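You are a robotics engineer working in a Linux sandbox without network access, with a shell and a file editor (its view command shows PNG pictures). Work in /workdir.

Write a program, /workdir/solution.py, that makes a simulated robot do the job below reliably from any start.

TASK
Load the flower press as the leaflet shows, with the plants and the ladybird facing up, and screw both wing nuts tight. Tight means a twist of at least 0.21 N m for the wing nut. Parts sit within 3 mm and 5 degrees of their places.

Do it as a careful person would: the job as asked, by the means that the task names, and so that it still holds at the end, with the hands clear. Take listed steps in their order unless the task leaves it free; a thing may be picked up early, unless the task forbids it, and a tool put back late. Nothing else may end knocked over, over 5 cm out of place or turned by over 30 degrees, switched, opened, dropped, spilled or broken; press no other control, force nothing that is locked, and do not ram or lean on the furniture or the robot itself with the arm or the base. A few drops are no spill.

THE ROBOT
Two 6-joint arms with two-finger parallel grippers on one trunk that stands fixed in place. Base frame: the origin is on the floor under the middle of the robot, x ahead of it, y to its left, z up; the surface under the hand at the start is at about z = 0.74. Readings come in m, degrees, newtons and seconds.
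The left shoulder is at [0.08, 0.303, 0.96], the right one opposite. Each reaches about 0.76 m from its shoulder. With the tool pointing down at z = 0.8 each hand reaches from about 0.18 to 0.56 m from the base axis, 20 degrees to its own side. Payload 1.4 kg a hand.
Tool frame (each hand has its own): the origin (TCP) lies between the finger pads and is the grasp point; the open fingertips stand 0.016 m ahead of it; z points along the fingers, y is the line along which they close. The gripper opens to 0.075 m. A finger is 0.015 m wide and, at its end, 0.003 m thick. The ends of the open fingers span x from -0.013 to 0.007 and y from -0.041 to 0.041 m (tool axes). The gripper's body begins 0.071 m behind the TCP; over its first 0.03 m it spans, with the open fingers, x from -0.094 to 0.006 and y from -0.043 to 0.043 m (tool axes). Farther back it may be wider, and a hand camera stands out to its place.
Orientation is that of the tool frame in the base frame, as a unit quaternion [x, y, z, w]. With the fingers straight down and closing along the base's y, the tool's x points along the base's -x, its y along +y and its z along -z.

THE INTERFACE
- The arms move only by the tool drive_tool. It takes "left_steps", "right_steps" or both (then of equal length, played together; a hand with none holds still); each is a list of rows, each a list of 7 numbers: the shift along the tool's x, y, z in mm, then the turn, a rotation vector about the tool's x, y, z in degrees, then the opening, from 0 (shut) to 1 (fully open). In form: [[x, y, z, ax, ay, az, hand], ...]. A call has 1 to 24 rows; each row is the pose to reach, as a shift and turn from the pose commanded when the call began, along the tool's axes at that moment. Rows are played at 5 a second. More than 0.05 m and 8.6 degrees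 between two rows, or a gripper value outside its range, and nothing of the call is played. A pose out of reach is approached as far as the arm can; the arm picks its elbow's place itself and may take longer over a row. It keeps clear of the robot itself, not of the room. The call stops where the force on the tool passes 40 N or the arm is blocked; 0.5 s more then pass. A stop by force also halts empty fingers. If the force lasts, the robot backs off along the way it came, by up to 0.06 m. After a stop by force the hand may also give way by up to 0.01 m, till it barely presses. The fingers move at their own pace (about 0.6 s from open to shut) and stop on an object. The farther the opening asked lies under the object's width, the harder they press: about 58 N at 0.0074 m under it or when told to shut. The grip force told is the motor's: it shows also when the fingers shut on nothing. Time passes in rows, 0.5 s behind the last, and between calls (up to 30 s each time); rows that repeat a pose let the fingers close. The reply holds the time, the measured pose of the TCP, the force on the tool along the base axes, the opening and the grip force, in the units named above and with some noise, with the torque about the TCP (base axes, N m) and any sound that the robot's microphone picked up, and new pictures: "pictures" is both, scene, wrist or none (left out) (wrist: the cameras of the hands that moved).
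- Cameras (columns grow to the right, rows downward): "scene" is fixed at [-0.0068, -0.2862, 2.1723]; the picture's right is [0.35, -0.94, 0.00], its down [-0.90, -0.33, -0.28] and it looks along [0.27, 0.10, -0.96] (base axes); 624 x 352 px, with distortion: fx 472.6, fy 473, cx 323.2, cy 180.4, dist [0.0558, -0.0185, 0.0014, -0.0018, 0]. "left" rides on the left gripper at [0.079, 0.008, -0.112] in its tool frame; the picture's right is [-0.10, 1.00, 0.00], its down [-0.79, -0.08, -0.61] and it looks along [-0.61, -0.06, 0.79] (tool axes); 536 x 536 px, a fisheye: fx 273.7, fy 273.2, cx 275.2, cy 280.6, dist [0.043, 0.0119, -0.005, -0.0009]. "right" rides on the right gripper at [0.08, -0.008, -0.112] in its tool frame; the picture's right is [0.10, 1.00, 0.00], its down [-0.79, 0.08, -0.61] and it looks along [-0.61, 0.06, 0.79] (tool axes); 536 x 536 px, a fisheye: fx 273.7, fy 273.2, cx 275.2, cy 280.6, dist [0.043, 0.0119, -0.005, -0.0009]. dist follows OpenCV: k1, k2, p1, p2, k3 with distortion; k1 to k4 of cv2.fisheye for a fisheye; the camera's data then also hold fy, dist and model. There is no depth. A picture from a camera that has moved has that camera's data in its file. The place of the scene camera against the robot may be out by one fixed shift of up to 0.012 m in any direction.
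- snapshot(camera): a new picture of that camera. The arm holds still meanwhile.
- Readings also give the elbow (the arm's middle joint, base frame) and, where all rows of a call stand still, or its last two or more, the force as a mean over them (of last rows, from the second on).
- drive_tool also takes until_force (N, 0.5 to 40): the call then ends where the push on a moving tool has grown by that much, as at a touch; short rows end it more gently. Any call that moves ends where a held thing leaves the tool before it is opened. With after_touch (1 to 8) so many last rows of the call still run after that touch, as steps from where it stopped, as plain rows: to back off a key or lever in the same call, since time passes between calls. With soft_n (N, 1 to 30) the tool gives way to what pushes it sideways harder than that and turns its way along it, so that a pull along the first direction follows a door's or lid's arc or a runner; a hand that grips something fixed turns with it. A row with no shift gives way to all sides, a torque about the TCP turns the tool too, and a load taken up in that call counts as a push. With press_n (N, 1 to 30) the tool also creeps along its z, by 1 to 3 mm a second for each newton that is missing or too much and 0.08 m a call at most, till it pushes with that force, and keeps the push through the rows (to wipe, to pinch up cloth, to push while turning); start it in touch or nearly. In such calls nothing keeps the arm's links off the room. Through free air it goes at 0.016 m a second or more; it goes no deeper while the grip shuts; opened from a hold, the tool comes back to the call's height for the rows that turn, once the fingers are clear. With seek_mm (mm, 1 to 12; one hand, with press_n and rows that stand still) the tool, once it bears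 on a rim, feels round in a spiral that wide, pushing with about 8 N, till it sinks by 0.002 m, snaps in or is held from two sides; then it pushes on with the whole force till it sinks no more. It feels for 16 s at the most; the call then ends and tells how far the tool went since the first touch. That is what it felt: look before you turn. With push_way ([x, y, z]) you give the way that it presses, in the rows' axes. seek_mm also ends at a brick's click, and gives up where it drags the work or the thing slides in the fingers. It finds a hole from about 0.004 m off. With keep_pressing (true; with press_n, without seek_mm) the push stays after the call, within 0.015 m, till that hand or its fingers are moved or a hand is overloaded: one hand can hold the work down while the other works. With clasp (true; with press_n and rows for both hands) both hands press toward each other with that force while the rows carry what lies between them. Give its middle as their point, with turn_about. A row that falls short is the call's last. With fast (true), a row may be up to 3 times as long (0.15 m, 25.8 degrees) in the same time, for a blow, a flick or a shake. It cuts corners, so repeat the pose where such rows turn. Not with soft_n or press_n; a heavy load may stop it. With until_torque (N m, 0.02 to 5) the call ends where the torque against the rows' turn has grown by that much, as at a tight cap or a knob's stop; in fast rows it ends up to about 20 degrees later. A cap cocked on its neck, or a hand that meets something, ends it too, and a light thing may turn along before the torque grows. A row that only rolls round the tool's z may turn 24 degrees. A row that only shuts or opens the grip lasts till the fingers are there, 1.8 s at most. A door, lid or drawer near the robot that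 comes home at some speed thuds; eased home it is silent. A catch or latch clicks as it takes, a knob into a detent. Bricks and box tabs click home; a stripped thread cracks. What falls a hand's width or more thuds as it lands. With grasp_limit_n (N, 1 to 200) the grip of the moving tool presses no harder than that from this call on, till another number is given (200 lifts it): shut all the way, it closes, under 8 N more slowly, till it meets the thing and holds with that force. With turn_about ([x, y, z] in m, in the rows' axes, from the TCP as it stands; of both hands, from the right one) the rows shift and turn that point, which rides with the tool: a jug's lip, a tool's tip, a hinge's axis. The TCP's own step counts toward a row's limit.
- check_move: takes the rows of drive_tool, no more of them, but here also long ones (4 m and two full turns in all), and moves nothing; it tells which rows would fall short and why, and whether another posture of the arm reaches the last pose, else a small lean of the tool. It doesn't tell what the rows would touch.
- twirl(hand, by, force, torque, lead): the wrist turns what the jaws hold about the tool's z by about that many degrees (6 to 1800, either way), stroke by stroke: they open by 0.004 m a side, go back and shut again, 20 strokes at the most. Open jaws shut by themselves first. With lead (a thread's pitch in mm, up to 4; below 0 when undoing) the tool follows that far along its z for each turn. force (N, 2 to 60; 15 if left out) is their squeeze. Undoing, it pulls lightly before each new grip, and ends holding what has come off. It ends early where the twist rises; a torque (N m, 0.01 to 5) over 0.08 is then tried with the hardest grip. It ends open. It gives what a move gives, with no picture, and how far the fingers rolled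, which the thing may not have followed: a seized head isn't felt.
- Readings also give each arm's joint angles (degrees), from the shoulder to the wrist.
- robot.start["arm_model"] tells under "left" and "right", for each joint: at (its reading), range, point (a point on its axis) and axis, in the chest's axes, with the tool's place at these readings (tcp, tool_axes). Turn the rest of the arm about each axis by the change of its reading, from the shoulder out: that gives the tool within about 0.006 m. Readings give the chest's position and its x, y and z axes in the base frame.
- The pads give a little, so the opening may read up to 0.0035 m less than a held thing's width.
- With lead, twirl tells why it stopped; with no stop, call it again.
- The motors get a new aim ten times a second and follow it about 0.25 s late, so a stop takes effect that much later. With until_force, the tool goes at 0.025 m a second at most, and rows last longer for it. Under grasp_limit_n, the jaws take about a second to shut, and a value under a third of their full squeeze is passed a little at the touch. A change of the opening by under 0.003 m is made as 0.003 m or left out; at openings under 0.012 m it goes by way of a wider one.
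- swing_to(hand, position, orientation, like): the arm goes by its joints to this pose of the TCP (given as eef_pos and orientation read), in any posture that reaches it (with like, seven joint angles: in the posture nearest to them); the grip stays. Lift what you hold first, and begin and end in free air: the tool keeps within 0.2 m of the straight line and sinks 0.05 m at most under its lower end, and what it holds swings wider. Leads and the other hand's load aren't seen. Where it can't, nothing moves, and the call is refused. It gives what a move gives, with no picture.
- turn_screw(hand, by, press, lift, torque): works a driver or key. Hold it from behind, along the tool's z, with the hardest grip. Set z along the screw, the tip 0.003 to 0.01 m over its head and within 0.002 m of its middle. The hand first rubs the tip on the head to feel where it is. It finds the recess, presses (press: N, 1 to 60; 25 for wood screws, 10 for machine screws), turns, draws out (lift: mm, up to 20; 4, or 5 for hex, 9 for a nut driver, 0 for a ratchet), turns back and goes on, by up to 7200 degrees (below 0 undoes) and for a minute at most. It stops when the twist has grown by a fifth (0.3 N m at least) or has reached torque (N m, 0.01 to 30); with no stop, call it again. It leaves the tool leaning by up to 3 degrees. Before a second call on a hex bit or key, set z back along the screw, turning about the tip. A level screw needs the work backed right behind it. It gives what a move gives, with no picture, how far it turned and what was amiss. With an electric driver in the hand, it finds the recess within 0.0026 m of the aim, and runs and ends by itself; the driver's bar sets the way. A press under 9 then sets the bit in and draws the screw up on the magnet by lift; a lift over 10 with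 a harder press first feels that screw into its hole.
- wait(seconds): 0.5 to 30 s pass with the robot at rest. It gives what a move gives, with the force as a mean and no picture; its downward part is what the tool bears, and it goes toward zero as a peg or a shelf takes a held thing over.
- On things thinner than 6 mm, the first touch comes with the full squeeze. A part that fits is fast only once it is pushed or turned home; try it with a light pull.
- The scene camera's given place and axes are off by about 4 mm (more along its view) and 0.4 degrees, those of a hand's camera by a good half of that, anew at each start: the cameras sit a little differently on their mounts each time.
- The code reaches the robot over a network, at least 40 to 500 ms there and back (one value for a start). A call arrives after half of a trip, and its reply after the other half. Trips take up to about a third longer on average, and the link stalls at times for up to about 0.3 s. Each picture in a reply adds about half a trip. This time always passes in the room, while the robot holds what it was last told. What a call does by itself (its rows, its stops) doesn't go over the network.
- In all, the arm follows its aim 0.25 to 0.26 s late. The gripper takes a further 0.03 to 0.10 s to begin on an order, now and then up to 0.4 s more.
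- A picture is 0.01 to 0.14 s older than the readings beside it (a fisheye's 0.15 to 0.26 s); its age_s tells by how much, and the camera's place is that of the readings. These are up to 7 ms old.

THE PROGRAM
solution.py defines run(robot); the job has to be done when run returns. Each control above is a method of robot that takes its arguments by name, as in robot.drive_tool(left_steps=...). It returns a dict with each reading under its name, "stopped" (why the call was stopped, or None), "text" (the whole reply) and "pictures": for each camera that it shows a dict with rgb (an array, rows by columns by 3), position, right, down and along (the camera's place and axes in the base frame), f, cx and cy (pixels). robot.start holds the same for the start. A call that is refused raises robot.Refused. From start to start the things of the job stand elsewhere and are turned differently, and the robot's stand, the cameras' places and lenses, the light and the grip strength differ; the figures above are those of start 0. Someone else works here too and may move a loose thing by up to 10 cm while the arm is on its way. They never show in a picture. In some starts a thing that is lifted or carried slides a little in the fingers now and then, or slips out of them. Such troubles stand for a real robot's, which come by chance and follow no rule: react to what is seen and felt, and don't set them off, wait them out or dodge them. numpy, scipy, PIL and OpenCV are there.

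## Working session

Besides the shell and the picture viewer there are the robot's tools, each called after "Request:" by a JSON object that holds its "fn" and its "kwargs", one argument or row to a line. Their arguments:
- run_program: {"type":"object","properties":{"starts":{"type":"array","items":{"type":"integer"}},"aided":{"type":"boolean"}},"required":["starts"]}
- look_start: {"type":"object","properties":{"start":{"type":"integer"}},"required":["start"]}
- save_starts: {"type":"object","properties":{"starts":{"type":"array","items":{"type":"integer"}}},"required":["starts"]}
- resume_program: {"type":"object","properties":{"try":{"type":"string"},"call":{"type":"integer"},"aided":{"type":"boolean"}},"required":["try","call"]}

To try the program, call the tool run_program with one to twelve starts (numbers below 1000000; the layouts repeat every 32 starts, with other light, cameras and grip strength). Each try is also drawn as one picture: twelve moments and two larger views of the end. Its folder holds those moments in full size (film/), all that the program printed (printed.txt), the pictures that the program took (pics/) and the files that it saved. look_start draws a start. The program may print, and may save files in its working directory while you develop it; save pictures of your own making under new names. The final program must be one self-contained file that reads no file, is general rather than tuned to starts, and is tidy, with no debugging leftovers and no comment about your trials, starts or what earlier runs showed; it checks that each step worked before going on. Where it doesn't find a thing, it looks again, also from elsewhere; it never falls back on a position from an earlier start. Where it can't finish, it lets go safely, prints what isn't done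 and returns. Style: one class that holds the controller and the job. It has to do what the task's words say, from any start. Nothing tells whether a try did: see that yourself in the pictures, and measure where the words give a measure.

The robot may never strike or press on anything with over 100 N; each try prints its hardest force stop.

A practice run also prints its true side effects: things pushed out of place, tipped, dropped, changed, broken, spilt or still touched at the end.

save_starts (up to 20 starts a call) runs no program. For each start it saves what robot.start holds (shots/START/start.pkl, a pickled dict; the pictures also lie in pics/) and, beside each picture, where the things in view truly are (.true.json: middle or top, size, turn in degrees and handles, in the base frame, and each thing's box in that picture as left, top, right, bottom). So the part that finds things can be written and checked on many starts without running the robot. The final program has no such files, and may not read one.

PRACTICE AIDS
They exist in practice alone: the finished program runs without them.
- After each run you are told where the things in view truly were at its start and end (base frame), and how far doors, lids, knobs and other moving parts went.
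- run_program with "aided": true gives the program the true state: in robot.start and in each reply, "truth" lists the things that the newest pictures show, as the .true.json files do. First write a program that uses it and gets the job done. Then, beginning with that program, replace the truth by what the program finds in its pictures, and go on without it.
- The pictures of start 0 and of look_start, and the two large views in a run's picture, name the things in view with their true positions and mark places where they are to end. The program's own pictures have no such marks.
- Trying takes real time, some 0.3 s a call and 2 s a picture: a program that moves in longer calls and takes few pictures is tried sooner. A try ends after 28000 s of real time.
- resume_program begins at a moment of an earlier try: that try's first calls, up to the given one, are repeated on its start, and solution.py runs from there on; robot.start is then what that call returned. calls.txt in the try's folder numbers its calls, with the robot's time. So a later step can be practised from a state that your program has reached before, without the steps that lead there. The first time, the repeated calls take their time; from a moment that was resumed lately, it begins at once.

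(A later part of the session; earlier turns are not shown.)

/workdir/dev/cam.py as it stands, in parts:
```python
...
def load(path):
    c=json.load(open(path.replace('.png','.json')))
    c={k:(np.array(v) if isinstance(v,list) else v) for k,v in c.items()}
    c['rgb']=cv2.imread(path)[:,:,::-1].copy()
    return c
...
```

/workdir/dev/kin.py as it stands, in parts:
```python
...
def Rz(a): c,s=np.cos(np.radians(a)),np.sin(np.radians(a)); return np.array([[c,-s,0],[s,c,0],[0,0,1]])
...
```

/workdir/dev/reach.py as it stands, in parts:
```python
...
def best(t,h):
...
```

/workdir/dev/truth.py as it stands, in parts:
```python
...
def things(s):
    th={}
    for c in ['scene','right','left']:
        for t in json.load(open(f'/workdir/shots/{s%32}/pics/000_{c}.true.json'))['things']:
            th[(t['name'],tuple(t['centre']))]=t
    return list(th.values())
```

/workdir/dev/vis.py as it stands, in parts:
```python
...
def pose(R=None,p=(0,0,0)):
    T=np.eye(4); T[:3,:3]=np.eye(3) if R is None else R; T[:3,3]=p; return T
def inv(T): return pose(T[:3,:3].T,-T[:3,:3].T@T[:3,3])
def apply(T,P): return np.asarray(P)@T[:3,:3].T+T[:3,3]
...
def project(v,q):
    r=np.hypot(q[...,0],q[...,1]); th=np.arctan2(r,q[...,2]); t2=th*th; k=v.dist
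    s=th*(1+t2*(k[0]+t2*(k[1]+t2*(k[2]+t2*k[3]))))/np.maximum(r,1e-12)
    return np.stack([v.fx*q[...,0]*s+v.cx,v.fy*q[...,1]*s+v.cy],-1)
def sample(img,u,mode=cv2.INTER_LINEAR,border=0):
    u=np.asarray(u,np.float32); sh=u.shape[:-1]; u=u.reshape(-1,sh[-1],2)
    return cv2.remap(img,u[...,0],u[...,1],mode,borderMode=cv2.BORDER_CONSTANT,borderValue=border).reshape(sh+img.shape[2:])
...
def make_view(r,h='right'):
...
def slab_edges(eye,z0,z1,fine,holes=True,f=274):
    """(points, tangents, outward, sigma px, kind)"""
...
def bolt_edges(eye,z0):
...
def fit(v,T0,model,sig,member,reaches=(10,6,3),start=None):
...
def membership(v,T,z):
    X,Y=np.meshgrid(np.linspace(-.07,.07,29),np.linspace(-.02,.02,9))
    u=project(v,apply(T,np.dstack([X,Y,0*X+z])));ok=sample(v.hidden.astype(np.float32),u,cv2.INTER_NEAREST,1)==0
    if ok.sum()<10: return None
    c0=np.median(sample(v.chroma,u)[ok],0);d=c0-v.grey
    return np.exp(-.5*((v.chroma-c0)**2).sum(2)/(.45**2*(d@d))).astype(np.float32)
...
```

```bash
cd /workdir; cat > dev/col.py <<'E'
import sys,pickle;sys.path.insert(0,'dev')
from vis import *;from truth import things;from mont import mont
np.set_printoptions(precision=3,suppress=True,linewidth=170)
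st={};greys=[];acc=[]
for s in range(32):
    r=pickle.load(open(f'shots/{s}/start.pkl','rb'));v=make_view(r)
    X,Y=np.meshgrid(np.arange(.4,.65,.004),np.arange(-.6,-.05,.004));u=project(v,apply(inv(v.cam),np.dstack([X,Y,0*X+.74])))
    ok=sample(v.hidden.astype(np.float32),u,0,1)==0;c=sample(v.chroma,u)[ok]
    g=np.median(c,0)
    for it in range(4): g=np.median(c[np.linalg.norm(c-g,axis=1)<.1],0)
    v.grey=g;greys.append([*g,np.median(np.linalg.norm(c-g,axis=1)),np.median(sample(v.img,u)[ok])])
    acc.append(v.rgb.mean(2)/greys[-1][3])
    for t in things(s):
        if not any(w in t['name'] for w in ['base','blotter','card','lady']): continue
        base='base' in t['name'];z0=0 if base else .012;z1=.012 if base else .012+t['size'][2]
        model=(lambda e,f:slab_edges(e,0,.012,f,False)+(bolt_edges(e,.012) if f else [])) if base else (lambda e,f:slab_edges(e,z0,z1,f))
        T0=inv(v.cam)@pose(Rz(t['yaw']),[*t['centre'][:2],.74]);best=None
        for d in [(0,0),(.02,.015),(-.02,.015),(.02,-.015),(-.02,-.015)]:
            T1=T0@pose(None,[*d,0]);mem=membership(v,T1,z1)
            if mem is None: continue
            f=fit(v,T0,model,[.04,.04,.1,.03,.03,.01],mem,(16,10,6,3),T1)
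            if best is None or f.score>best.score: best=f
            if f.score>.85: break
        if best is None or best.score<.85 or best.seen.mean()<.6: continue
        X,Y=np.meshgrid(np.linspace(-.075,.075,61),np.linspace(-.022,.022,19));u=project(v,apply(best.T,np.dstack([X,Y,0*X+z1])))
        ok=sample(v.hidden.astype(np.float32),u,0,1)==0
        st.setdefault(t['name'],[]).append([s,*(np.median(sample(v.chroma,u)[ok],0)-g),np.median(sample(v.img,u)[ok])/greys[-1][3]])
print(np.percentile(greys,[0,10,50,90,100],axis=0))
for k,a in st.items():
    a=np.array(a);print(k,len(a));print(np.percentile(a[:,1:],[0,10,50,90,100],axis=0).T)
m=np.clip(np.median(acc,0)*200,0,255).astype(np.uint8)
cv2.imwrite('view/a.jpg',cv2.resize(m[210:430,70:470],None,fx=3,fy=3,interpolation=cv2.INTER_CUBIC))
E
python3 dev/col.py
```

```text
[[ -0.102  -0.08    0.007  89.44 ]
 [ -0.071  -0.056   0.011 103.384]
 [ -0.033  -0.018   0.034 126.294]
 [  0.015   0.008   0.064 157.154]
 [  0.06    0.035   0.078 176.977]]
flower press base 21
[[ 0.259  0.273  0.29   0.294  0.302]
 [-0.392 -0.363 -0.354 -0.332 -0.316]
 [ 0.73   0.904  0.981  1.212  1.351]]
daisy blotter 14
[[-0.207 -0.199 -0.181 -0.166 -0.164]
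 [ 0.088  0.112  0.141  0.171  0.175]
 [ 1.062  1.09   1.433  1.556  1.665]]
corrugated card 42
[[-0.159  0.191  0.215  0.232  0.256]
 [-0.36  -0.326 -0.245 -0.232  0.073]
 [ 0.606  0.675  1.041  1.225  1.429]]
fern blotter 5
[[0.226 0.243 0.285 0.293 0.295]
 [0.038 0.04  0.042 0.062 0.069]
 [0.941 0.947 1.046 1.192 1.27 ]]
ladybird board 9
[[ 0.126  0.141  0.158  0.182  0.183]
 [-0.358 -0.347 -0.295 -0.283 -0.279]
 [ 0.969  0.997  1.222  1.333  1.428]]
```

```bash
cd /workdir; ls; ls dev; cat dev/kin.py dev/rob.py dev/vis.py
```

```text
dev
pics
runs
shots
solution.py
start0
view
__pycache__
cal1.py
cal2.py
cal3.py
cam.py
col.py
fit0.py
kin.py
kin0.py
mont.py
ramp.py
reach.py
rob.py
show.py
tab.py
truth.py
vis.py
z1.py
import numpy as np
from scipy.spatial.transform import Rotation as Rot
D=np.diag([-1.,1,-1])
def Rx(a): c,s=np.cos(np.radians(a)),np.sin(np.radians(a)); return np.array([[1,0,0],[0,c,-s],[0,s,c]])
def Ry(a): c,s=np.cos(np.radians(a)),np.sin(np.radians(a)); return np.array([[c,0,s],[0,1,0],[-s,0,c]])
def Rz(a): c,s=np.cos(np.radians(a)),np.sin(np.radians(a)); return np.array([[c,-s,0],[s,c,0],[0,0,1]])
R0=np.array([[0,0,1.],[0,1,0],[-1,0,0]])
LO=np.array([-148,-88,2,-88,2,-118.]);HI=np.array([173,118,175,88,178,118.])
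def fk(q,h='right'):
    s=1 if h=='right' else -1
    A=Rz(s*q[0]); a3=q[1]+q[2]-90; a4=a3+q[3]
    w=np.array([0.02,0,0])+Ry(q[1])@[0,0,0.264]+Ry(a3)@[0.245,0,0.06]+Ry(a4)@[0.074,0,0]
    R=A@Ry(a4)@Rz(-s*(q[4]-90))@Rx(s*q[5])@R0
    return np.array([0.06,-0.3*s,0.96])+A@w+R@[0.044,0,0.1663],R
def ik(p,R,h='right'):
    s=1 if h=='right' else -1
    w=np.asarray(p)-R@[0.044,0,0.1663]-[0.06,-0.3*s,0.96]
    q1=np.degrees(np.arctan2(w[1],w[0])); M=Rz(-q1)@R@R0.T
    z=M[:,0]; a4=np.degrees(np.arctan2(-z[2],z[0])); b=np.degrees(np.arcsin(np.clip(z[1],-1,1)))
    N=Rz(-b)@Ry(-a4)@M; q6=np.degrees(np.arctan2(N[2,1],N[1,1]))
    r=np.hypot(w[0],w[1])-0.02-0.074*np.cos(np.radians(a4)); zz=w[2]+0.074*np.sin(np.radians(a4))
    L1=0.264;L2=np.hypot(0.245,0.06); c=(r*r+zz*zz-L1*L1-L2*L2)/(2*L1*L2)
    if abs(c)>1: return None
    e=np.arccos(c); q2=np.degrees(np.arctan2(r,zz)-np.arctan2(L2*np.sin(e),L1+L2*np.cos(e)))
    q3=np.degrees(e+np.arctan2(0.06,0.245))
    return np.array([s*q1,q2,q3,a4-(q2+q3-90),90-s*b,s*q6])
def margin(q):
    if q is None: return -99
    lo=LO.copy(); lo[2]=13.8
    return min((q-lo).min(),(HI-q).min())
if __name__=='__main__':
    import pickle,json
    for s in [0,1,14]:
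        st=pickle.load(open(f'shots/{s}/start.pkl','rb'))
        for h in ['left','right']:
            p=st[h+'_eef_pos'];R=Rot.from_quat(st[h+'_orientation']).as_matrix()
            print(np.round(ik(p,R,h),2),st['arm_model'][h]['at'],np.round(fk(np.delete(st['arm_model'][h]['at'],2),h)[0]-p,4))
import numpy as np, pickle
from kin import *
np.set_printoptions(precision=4,suppress=True,linewidth=170)
class Arm:
    def __init__(s,robot,h='right'):
        s.robot=robot;s.h=h;s.last=robot.start;s.log=[]
        s.p,s.R=s.meas();s.g=min(1,s.last[h+'_width']/0.075)
    def meas(s):
        return np.array(s.last[s.h+'_eef_pos']),Rot.from_quat(s.last[s.h+'_orientation']).as_matrix()
    def go(s,p,R=None,g=None,pic='none',step=30,hold=2,tag='',**kw):
        R=s.R if R is None else R; p=np.array(p,float)
        g=s.g if g is None else g
        q=ik(p,R,s.h)
        if margin(q)<0.5: raise RuntimeError(f'unreachable {p} {q}')
        q0=ik(s.p,s.R,s.h)
        dr=Rot.from_matrix(s.R.T@R).as_rotvec(degrees=True)
        n=int(max(1,np.ceil(np.linalg.norm(p-s.p)*1000/step),np.ceil(max(np.linalg.norm(dr),abs(q-q0).max())/7)))
        way=[]
        for i in range(1,n+1):
            t=i/n
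            Ri=fk(q0+(q-q0)*t,s.h)[1] if np.linalg.norm(dr)>30 else s.R@Rot.from_rotvec(dr*t,degrees=True).as_matrix()
            way.append((s.p+(p-s.p)*t,Ri))
        way+=[way[-1]]*hold
        while way:
            part,way=way[:24],way[24:]
            rows=[list(s.R.T@(pi-s.p)*1000)+list(Rot.from_matrix(s.R.T@Ri).as_rotvec(degrees=True))+[g] for pi,Ri in part]
            r=s.robot.drive_tool(**{s.h+'_steps':rows},pictures=pic if not way else 'none',**kw)
            s.last=r; s.p,s.R=part[-1]; s.g=g
            if r['stopped']:
                s.p,s.R=s.meas();break
        pm,Rm=s.meas()
        qm=np.delete(r[s.h+'_joint angles'],2)
        say(tag,'go',np.round(p,4),'err',np.round((pm-p)*1000,1),np.round(Rot.from_matrix(Rm@R.T).as_rotvec(degrees=True),1),'dq',np.round(qm-q,1),'F',r[s.h+'_contact_force'],'w',r[s.h+'_width'],r[s.h+'_grip_force'],r['stopped'],r['time'])
        s.log.append(dict(tag=tag,p=p,R=R,q=q,r=r))
        return r
    def save(s,name='log.pkl'): pickle.dump(s.log,open(name,'wb'))
_f=None
def say(*a):
    global _f
    _f=_f or open('log.txt','w')
    print(*a,file=_f,flush=True)
import numpy as np, cv2
from types import SimpleNamespace as NS
from kin import *
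TABLE=0.74; LENGTH=0.165; WIDTH=0.054; HOLE_X=0.068; HOLE_R=0.00375; BOLT_R=0.003; BOLT_TOP=0.045; BASE_H=0.012
def pose(R=None,p=(0,0,0)):
    T=np.eye(4); T[:3,:3]=np.eye(3) if R is None else R; T[:3,3]=p; return T
def inv(T): return pose(T[:3,:3].T,-T[:3,:3].T@T[:3,3])
def apply(T,P): return np.asarray(P)@T[:3,:3].T+T[:3,3]
def twist(x): return pose(Rot.from_rotvec(x[:3]).as_matrix(),x[3:])
def untwist(T): return np.r_[Rot.from_matrix(T[:3,:3]).as_rotvec(),T[:3,3]]
def project(v,q):
    r=np.hypot(q[...,0],q[...,1]); th=np.arctan2(r,q[...,2]); t2=th*th; k=v.dist
    s=th*(1+t2*(k[0]+t2*(k[1]+t2*(k[2]+t2*k[3]))))/np.maximum(r,1e-12)
    return np.stack([v.fx*q[...,0]*s+v.cx,v.fy*q[...,1]*s+v.cy],-1)
def sample(img,u,mode=cv2.INTER_LINEAR,border=0):
    u=np.asarray(u,np.float32); sh=u.shape[:-1]; u=u.reshape(-1,sh[-1],2)
    return cv2.remap(img,u[...,0],u[...,1],mode,borderMode=cv2.BORDER_CONSTANT,borderValue=border).reshape(sh+img.shape[2:])
def hull_mask(v,P,grow):
    m=np.zeros(v.rgb.shape[:2],np.uint8)
    P=np.asarray(P,float); t=np.linspace(0,1,9)[:,None,None,None]
    u=project(v,(P[None,:,None]*t+P[None,None,:]*(1-t)).reshape(-1,3))
    cv2.fillConvexPoly(m,cv2.convexHull(np.round(u).astype(np.int32)),1)
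    return cv2.dilate(m,np.ones((2*grow+1,2*grow+1),np.uint8))>0 if grow else m>0
def make_view(r,h='right'):
    c=r['pictures'][h]
    v=NS(fx=c['f'],fy=c['fy'],cx=c['cx'],cy=c['cy'],dist=np.array(c['dist']),rgb=np.asarray(c['rgb']))
    U,_,Vt=np.linalg.svd(np.array([c['right'],c['down'],c['along']]).T)
    v.cam=pose(U@Vt,c['position'])
    v.tool=pose(Rot.from_quat(r[h+'_orientation']).as_matrix(),r[h+'_eef_pos'])
    v.width=r[h+'_width']
    v.img=cv2.GaussianBlur(v.rgb.astype(np.float32),(0,0),0.6)
    im=cv2.GaussianBlur(v.rgb.astype(np.float32),(0,0),1.0)+6
    v.chroma=np.dstack([np.log(im[...,0]/im[...,1]),np.log(im[...,2]/im[...,1])])
    M=inv(v.cam)@v.tool
    Y,X=np.mgrid[:v.rgb.shape[0],:v.rgb.shape[1]]
    v.hidden=(np.hypot(X-v.cx,Y-v.cy)>292)
    for s in (-1,1):
        w=v.width/2
        v.hidden|=hull_mask(v,apply(M,[[x,s*y,z] for x,y,z in [(.001,w,.016),(-.008,w,.016),(.001,w+.004,.016),(.006,w,-.005),(-.085,w,-.066),(.006,w,-.066),(.006,w+.028,-.066),(.006,w+.022,-.045),(.006,w+.008,-.01)]]),5)
    v.hidden[368:,105:440]=True
    return v
def line(a,b,out,n):
    a=np.array(a,float);b=np.array(b,float);t=(np.arange(n)+.5)/n
    return a+t[:,None]*(b-a),np.tile((b-a)/np.linalg.norm(b-a),(n,1)),np.tile(out,(n,1))
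def ring(c,r,t):
    N=np.c_[np.cos(t),np.sin(t),0*t]
    return np.array(c)+r*N,np.c_[-N[:,1],N[:,0],0*t],N
def slab_edges(eye,z0,z1,fine,holes=True,f=274):
    """(points, tangents, outward, sigma px, kind)"""
    C=np.array([[1,-1],[1,1],[-1,1],[-1,-1]])*[LENGTH/2,WIDTH/2];E=[]
    for i in range(4):
        a,b=C[i],C[(i+1)%4];d=b-a;L=np.linalg.norm(d);d=d/L;o=np.array([d[1],-d[0],0]);n=int(L/.004)
        a=a+d*.002;b=b-d*.002
        side=(eye[:2]-a)@o[:2];mid=np.r_[(a+b)/2,z1]
        w=f*max(side,0)*(z1-z0)/np.hypot(side,eye[2]-z1)/np.linalg.norm(eye-mid)
        if side<=0: E.append((*line([*a,z1],[*b,z1],o,n),.3,0))
        elif not fine: E.append((*line([*a,z0],[*b,z0],o,n),.5,0))
        elif w<3.5: E.append((*line([*a,(z0+z1)/2],[*b,(z0+z1)/2],o,n),.3+w,0))
        else:
            E.append((*line([*a,z0],[*b,z0],o,n),.6,0));E.append((*line([*a,z1],[*b,z1],o,n),.45,1))
    if holes and fine:
        for x in (-HOLE_X,HOLE_X): E.append((*ring([x,0,z1],HOLE_R,np.arange(14)*2*np.pi/14),.25,2))
    return E
def bolt_edges(eye,z0):
    E=[]
    for x in (-HOLE_X,HOLE_X):
        d=eye[:2]-[x,0];a=np.arctan2(d[1],d[0]);r=np.linalg.norm(d);top=BOLT_TOP-.0008
        span=r*(top-z0)/(eye[2]-z0)
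        n=int(min(8,span/.0015))
        if n and r>2*BOLT_R:
            for s in (-1,1):
                b=a+s*np.arccos(BOLT_R/r);o=np.array([np.cos(b),np.sin(b),0]);c=np.array([x,0,0])+BOLT_R*o
                E.append((*line(c+[0,0,z0+.002],c+[0,0,top],o,n),.3,3))
        t=a+np.pi+np.linspace(-1.3,1.3,7) if n else np.arange(12)*np.pi/6
        E.append((*ring([x,0,top],BOLT_R,t),.3,4))
    return E
def gather(E):
    return [np.concatenate([e[k] for e in E]) for k in range(3)]+[np.concatenate([np.full(len(e[0]),e[k]) for e in E]) for k in (3,4)]
def find_edges(v,T,P,Tg,N,reach,member=None):
    q=apply(T,P);u=project(v,q);d=project(v,apply(T,P+1e-4*Tg))-u
    d/=np.linalg.norm(d,axis=1)[:,None]+1e-12;n=np.c_[-d[:,1],d[:,0]]
    n*=np.where(((project(v,apply(T,P+1e-4*N))-u)*n).sum(1)<0,-1,1)[:,None]
    st=.25 if member is None else .5
    s=np.arange(-reach,reach+.01,st);m=u[:,None]+s[None,:,None]*n[:,None]
    if member is None:
        g=sum(sample(v.img,m+(.6*n+k*d)[:,None],cv2.INTER_CUBIC)-sample(v.img,m+(-.6*n+k*d)[:,None],cv2.INTER_CUBIC) for k in (-.5,.5))/2
        lum=g.mean(2,keepdims=True)
        g=np.linalg.norm(.5*lum+2*(g-lum),axis=2)
    else:
        g=sum(sample(member,m+(-k*n)[:,None])-sample(member,m+(k*n)[:,None]) for k in (1,2.5))*20
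    hid=sample(v.hidden.astype(np.float32),m,cv2.INTER_NEAREST,1)>0
    peak=np.zeros(g.shape,bool);peak[:,1:-1]=(g[:,1:-1]>=g[:,:-2])&(g[:,1:-1]>g[:,2:])
    sc=np.where(peak&~hid,g,0)*np.exp(-.5*(s/(.8*reach))**2)
    k=np.clip(sc.argmax(1),1,len(s)-2);i=np.arange(len(k));a,b,c=g[i,k-1],g[i,k],g[i,k+1]
    off=s[k]+st*np.clip((a-c)/np.minimum(2*(a-2*b+c),-1e-6),-.5,.5)
    seen=~hid[:,len(s)//2]&(q[:,2]>0)
    return u+off[:,None]*n,n,np.where((sc[i,k]>0)&seen,b*b/(b*b+36),0),seen
def jac(v,T,P,n):
    q=apply(T,P);u=project(v,q)
    G=np.stack([((project(v,q+1e-5*e)-u)*n).sum(1)/1e-5 for e in T[:3,:3].T],1)
    return u,np.c_[np.cross(P,G),G]
def fit(v,T0,model,sig,member,reaches=(10,6,3),start=None):
    T=T0.copy() if start is None else start.copy();W=np.diag(1/np.array(sig,float)**2)
    for reach,fine in [(r,False) for r in reaches]+[(2.5,True),(2,True),(1.5,True)]:
        P,Tg,N,sg,kind=gather(model(inv(T)[:3,3],fine))
        m,n,w0,seen=find_edges(v,T,P,Tg,N,reach,None if fine else member)
        for it in range(6):
            u,J=jac(v,T,P,n);r=((m-u)*n).sum(1)
            sc=(sg if fine else np.maximum(.7,reach/5))*(3 if it<2 else 1.5)
            w=w0/(1+(r/sc)**2)/(sg if fine else 1.)**2/4
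            H=(J.T*w)@J
            T=T@twist(np.linalg.solve(H+W,(J.T*w)@r-W@untwist(inv(T0)@T)))
    good=(w0>.3)&(abs(r)<np.maximum(.7,sg))
    return NS(T=T,H=H,r=r,kind=kind,good=good,seen=seen,m=m,n=n,P=P,w=w,score=good.sum()/max(seen.sum(),1))
def membership(v,T,z):
    X,Y=np.meshgrid(np.linspace(-.07,.07,29),np.linspace(-.02,.02,9))
    u=project(v,apply(T,np.dstack([X,Y,0*X+z])));ok=sample(v.hidden.astype(np.float32),u,cv2.INTER_NEAREST,1)==0
    if ok.sum()<10: return None
    c0=np.median(sample(v.chroma,u)[ok],0);d=c0-v.grey
    return np.exp(-.5*((v.chroma-c0)**2).sum(2)/(.45**2*(d@d))).astype(np.float32)
def draw(v,fits,scale=2):
    im=cv2.resize(v.rgb[:,:,::-1],None,fx=scale,fy=scale,interpolation=cv2.INTER_CUBIC).copy()
    cs,_=cv2.findContours(cv2.resize(v.hidden.astype(np.uint8),None,fx=scale,fy=scale,interpolation=0),cv2.RETR_LIST,1);cv2.drawContours(im,cs,-1,(255,0,255),1)
    for f in fits:
        for u,g,s in zip(project(v,apply(f.T,f.P)),f.good,f.seen):
            if s: cv2.circle(im,tuple(np.round((u+.5)*scale-.5).astype(int)),1,(0,255,0) if g else (0,0,255),-1)
    return im
```

```bash
cd /workdir; cat solution.py; cat dev/truth.py dev/mont.py dev/show.py dev/cal3.py; cat dev/cal2.py | head -80
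```

```text
import sys;sys.path.insert(0,'/workdir/dev')
from rob import *
def run(robot):
    a=Arm(robot)
    W='wrist'
    b=[t for t in robot.start['truth'] if t['name']=='flower press base'][0]
    c=np.array(b['centre']);yaw=(b['yaw']+90)%180-90
    def snap(tag,w=0):
        if w: robot.wait(seconds=w)
        r=robot.snapshot(camera='right'); a.log.append(dict(a.log[-1],tag=tag,r=r))
    def goq(q,tag,pic='none',hold=1):
        p,R=fk(q); return a.go(p,R,pic=pic,tag=tag,hold=hold)
    p0=np.array([c[0],c[1],0.84])+Rz(yaw)@[0.02,0,0]
    a.go(p0,Rz(yaw)@D,pic=W,tag='far')
    snap('w',3)
    say(a.log[-1]['r'].keys())
    q0=ik(p0,Rz(yaw)@D)
    for sg in (1,-1):
        goq(q0+sg*np.array([3,-2,2,4,4,4]),'mv',hold=0)
        goq(q0,'mv',pic=W,hold=0)
        snap('s0');snap('s0');snap('w.5',.5);snap('w1',1);snap('w2',2);snap('w5',5)
    rng=np.random.default_rng(1);n=0
    while n<16:
        y=rng.uniform(-100,100);pt=rng.uniform(-30,15) if n%2 else 0;ro=rng.uniform(-20,20) if n%2 else 0
        R=Rz(y)@Ry(pt)@Rx(ro)@D
        p=np.array([c[0],c[1],rng.uniform(.85,.9)])+Rz(y)@[rng.uniform(0,.05),rng.uniform(-.08,.08),0]
        if margin(ik(p,R))<8 or ik(p,R)[2]<30: continue
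        a.go(p,R,tag='rand');snap('rand',2);n+=1
    a.save()
import json
def things(s):
    th={}
    for c in ['scene','right','left']:
        for t in json.load(open(f'/workdir/shots/{s%32}/pics/000_{c}.true.json'))['things']:
            th[(t['name'],tuple(t['centre']))]=t
    return list(th.values())
import pickle,numpy as np,cv2,sys
def mont(ims,cols):
    h,w=ims[0].shape[:2]
    rows=(len(ims)+cols-1)//cols
    M=np.zeros((rows*h,cols*w,3),np.uint8)
    for i,im in enumerate(ims):
        M[(i//cols)*h:(i//cols)*h+im.shape[0],(i%cols)*w:(i%cols)*w+im.shape[1]]=im
    return M
if __name__=='__main__':
  for part in range(3):
    ims=[]
    for s in range(part*12,min(32,part*12+12)):
        st=pickle.load(open(f'shots/{s}/start.pkl','rb'))
        im=st['pictures']['scene']['rgb'][:,:,::-1].copy()
        cv2.putText(im,str(s),(5,25),0,0.9,(0,0,255),2)
        ims.append(im)
    cv2.imwrite(f'view/scenes{part}.jpg',mont(ims,3),[1,90])
import sys,pickle,cv2,numpy as np
sys.path.insert(0,'/workdir/dev')
from mont import mont
L=[l for l in pickle.load(open(sys.argv[1]+'/log.pkl','rb')) if l['r'].get('pictures')]
idx=[int(x) for x in sys.argv[2].split(',')] if len(sys.argv)>2 and sys.argv[2]!='all' else range(len(L))
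cols=int(sys.argv[3]) if len(sys.argv)>3 else 3
ims=[]
for i in idx:
  for k,c in L[i]['r']['pictures'].items():
    if k=='scene': continue
    im=c['rgb'][:,:,::-1].copy(); cv2.putText(im,f"{i} {L[i]['tag']}",(5,20),0,0.6,(0,255,255),2); ims.append(im)
cv2.imwrite('/workdir/view/a.jpg',mont(ims,cols),[1,92]); print(len(L))
import sys,pickle;sys.path.insert(0,'dev')
from vis import *
np.set_printoptions(precision=2,suppress=True,linewidth=190,floatmode='fixed',sign=' ')
for s,mount in ((0,[-0.3,-0.11,-0.05,-1.37,1.5,-0.69]),):
  th,out=pickle.load(open(f'view/cal{s}.pkl','rb'))
  M0=np.mean([inv(o['tool'])@o['cam'] for o in out],0);U,_,Vt=np.linalg.svd(M0[:3,:3]);M0[:3,:3]=U@Vt
  M=M0@twist(np.array(mount)*[.01745,.01745,.01745,.001,.001,.001])
  kb=[k for k,t in enumerate(th) if 'base' in t['name']][0]
  W={k:pose(Rz(t['yaw']),[*t['centre'][:2],.74]) for k,t in enumerate(th)}
  def camfit(o):
    C=W[kb]@inv(o['fits'][kb].T)
    for it in range(3):
      def res(x): return np.concatenate([np.linalg.cholesky(f.H).T@untwist(inv(f.T)@inv(C@twist(x))@W[k]) for k,f in o['fits'].items()])
      r=res(np.zeros(6));J=np.stack([(res(e*1e-6)-r)/1e-6 for e in np.eye(6)],1);C=C@twist(-np.linalg.lstsq(J,r,rcond=None)[0])
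    return C
  out=[o for o in out if kb in o['fits']]
  for it in range(12):
    Cs=[camfit(o) for o in out]
    for k in W:
      if k==kb: continue
      H=np.zeros((6,6));b=np.zeros(6)
      for o,C in zip(out,Cs):
        if k in o['fits']: f=o['fits'][k];H+=f.H;b+=f.H@untwist(inv(W[k])@C@f.T)
      i=[2,3,4];x=np.zeros(6)
      if H[2,2]>0: x[i]=1.5*np.linalg.solve(H[np.ix_(i,i)],b[i]);W[k]=W[k]@twist(x)
  D_=[]
  for o,C in zip(out,Cs):
    T=o['cam']@inv(M0);q=ik(T[:3,3],T[:3,:3]);T=C@inv(M);D_.append((o['tag'],o['qc']-q,ik(T[:3,3],T[:3,:3])-q))
  m=np.mean([d[2] for d in D_],0);print(m)
  for t,e,d in D_[:40]: print(t.ljust(10),'e',e,'true-read',d-m)
import sys,pickle;sys.path.insert(0,'dev')
from vis import *
from scipy.optimize import least_squares
np.set_printoptions(precision=2,suppress=True,linewidth=190)
def joints(q):
    A=Rz(q[0]); a3=q[1]+q[2]-90; a4=a3+q[3]
    o=np.array([0.06,-0.3,0.96]);p2=o+A@[.02,0,0];p3=p2+A@Ry(q[1])@[0,0,0.264];p4=p3+A@Ry(a3)@[0.245,0,0.06];w=p4+A@Ry(a4)@[0.074,0,0]
    p,R=fk(q)
    return np.array([o,p2,p3,p4,w,w]),np.array([[0,0,1],A[:,1],A[:,1],A[:,1],-(A@Ry(a4))[:,2],R[:,2]]),p,R
def grav(q):
    P,A,p,R=joints(q)
    ms=[(1.0,(P[1]+P[2])/2,1),(1.0,(P[2]+P[3])/2,2),(.45,P[3]*.3+P[4]*.7,3),(.4,P[4],4),(.6,P[4]+R[:,2]*.08,5)]
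    return np.array([sum(np.cross(c-P[j],[0,0,-9.81*m])@A[j] for m,c,k in ms if k>=j) for j in range(6)])
for s in (0,):
  th,out=pickle.load(open(f'view/cal{s}.pkl','rb'))
  out=[o for i,o in enumerate(out) if i in (1,6,13) or i>=16]
  M0=np.mean([inv(o['tool'])@o['cam'] for o in out],0);U,_,Vt=np.linalg.svd(M0[:3,:3]);M0[:3,:3]=U@Vt
  for o in out:
    T=o['cam']@inv(M0);o['q']=ik(T[:3,3],T[:3,:3]);o['g']=grav(o['q']);o['e']=o['qc']-o['q']
    o['S']={k:np.linalg.cholesky(f.H).T for k,f in o['fits'].items()}
  gm=np.mean([o['g'] for o in out],0);qm=np.mean([o['q'] for o in out],0)
  for name,use in [('off',[1,0,0,0]),('off+grav',[1,1,0,0]),('off+back',[1,0,1,0]),('off+grav+back',[1,1,1,0]),('all',[1,1,1,1])]:
    def camT(x,o):
        dq=x[0:6]*use[0]+x[6:12]*o['g']*use[1]+x[12:18]*np.clip(o['e']/[.3,1,.7,.5,.6,.4],-1,1)*use[2]+x[18:24]*np.radians(o['q']-qm)*use[3]
        p,R=fk(o['q']+dq);return pose(R,p)@M0@twist(x[24:30]*[.01745,.01745,.01745,.001,.001,.001])
    def obj(x,k): return pose(Rz(th[k]['yaw']+x[32+3*k]),[th[k]['centre'][0]+x[30+3*k]/1e3,th[k]['centre'][1]+x[31+3*k]/1e3,.74])
    def res(x):
        r=[x[:24]/5,x[24:27]/3,x[27:30]/5,x[30:]/.4]
        for o in out:
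            C=inv(camT(x,o))
            for k,f in o['fits'].items(): r.append(o['S'][k]@untwist(inv(f.T)@C@obj(x,k))/3)
        return np.concatenate(r)
    so=least_squares(res,np.zeros(30+3*len(th)),loss='soft_l1',max_nfev=25);x=so.x
    kb=[k for k,t in enumerate(th) if 'base' in t['name']][0]
    d=np.array([untwist(inv(o['fits'][kb].T)@inv(camT(x,o))@obj(x,kb))*[57.3,57.3,57.3,1e3,1e3,1e3] for o in out if kb in o['fits']])
    print(s,name,'cost %.0f'%so.cost,'base resid rms',np.sqrt((d**2).mean(0)))
    if use[0]: print('    off',x[:6],'grav',x[6:12]*use[1],'back',x[12:18]*use[2],'gain',x[18:24]*use[3],'mount',x[24:30])
    if name=='off+grav+back' and s==0: print(d)
```

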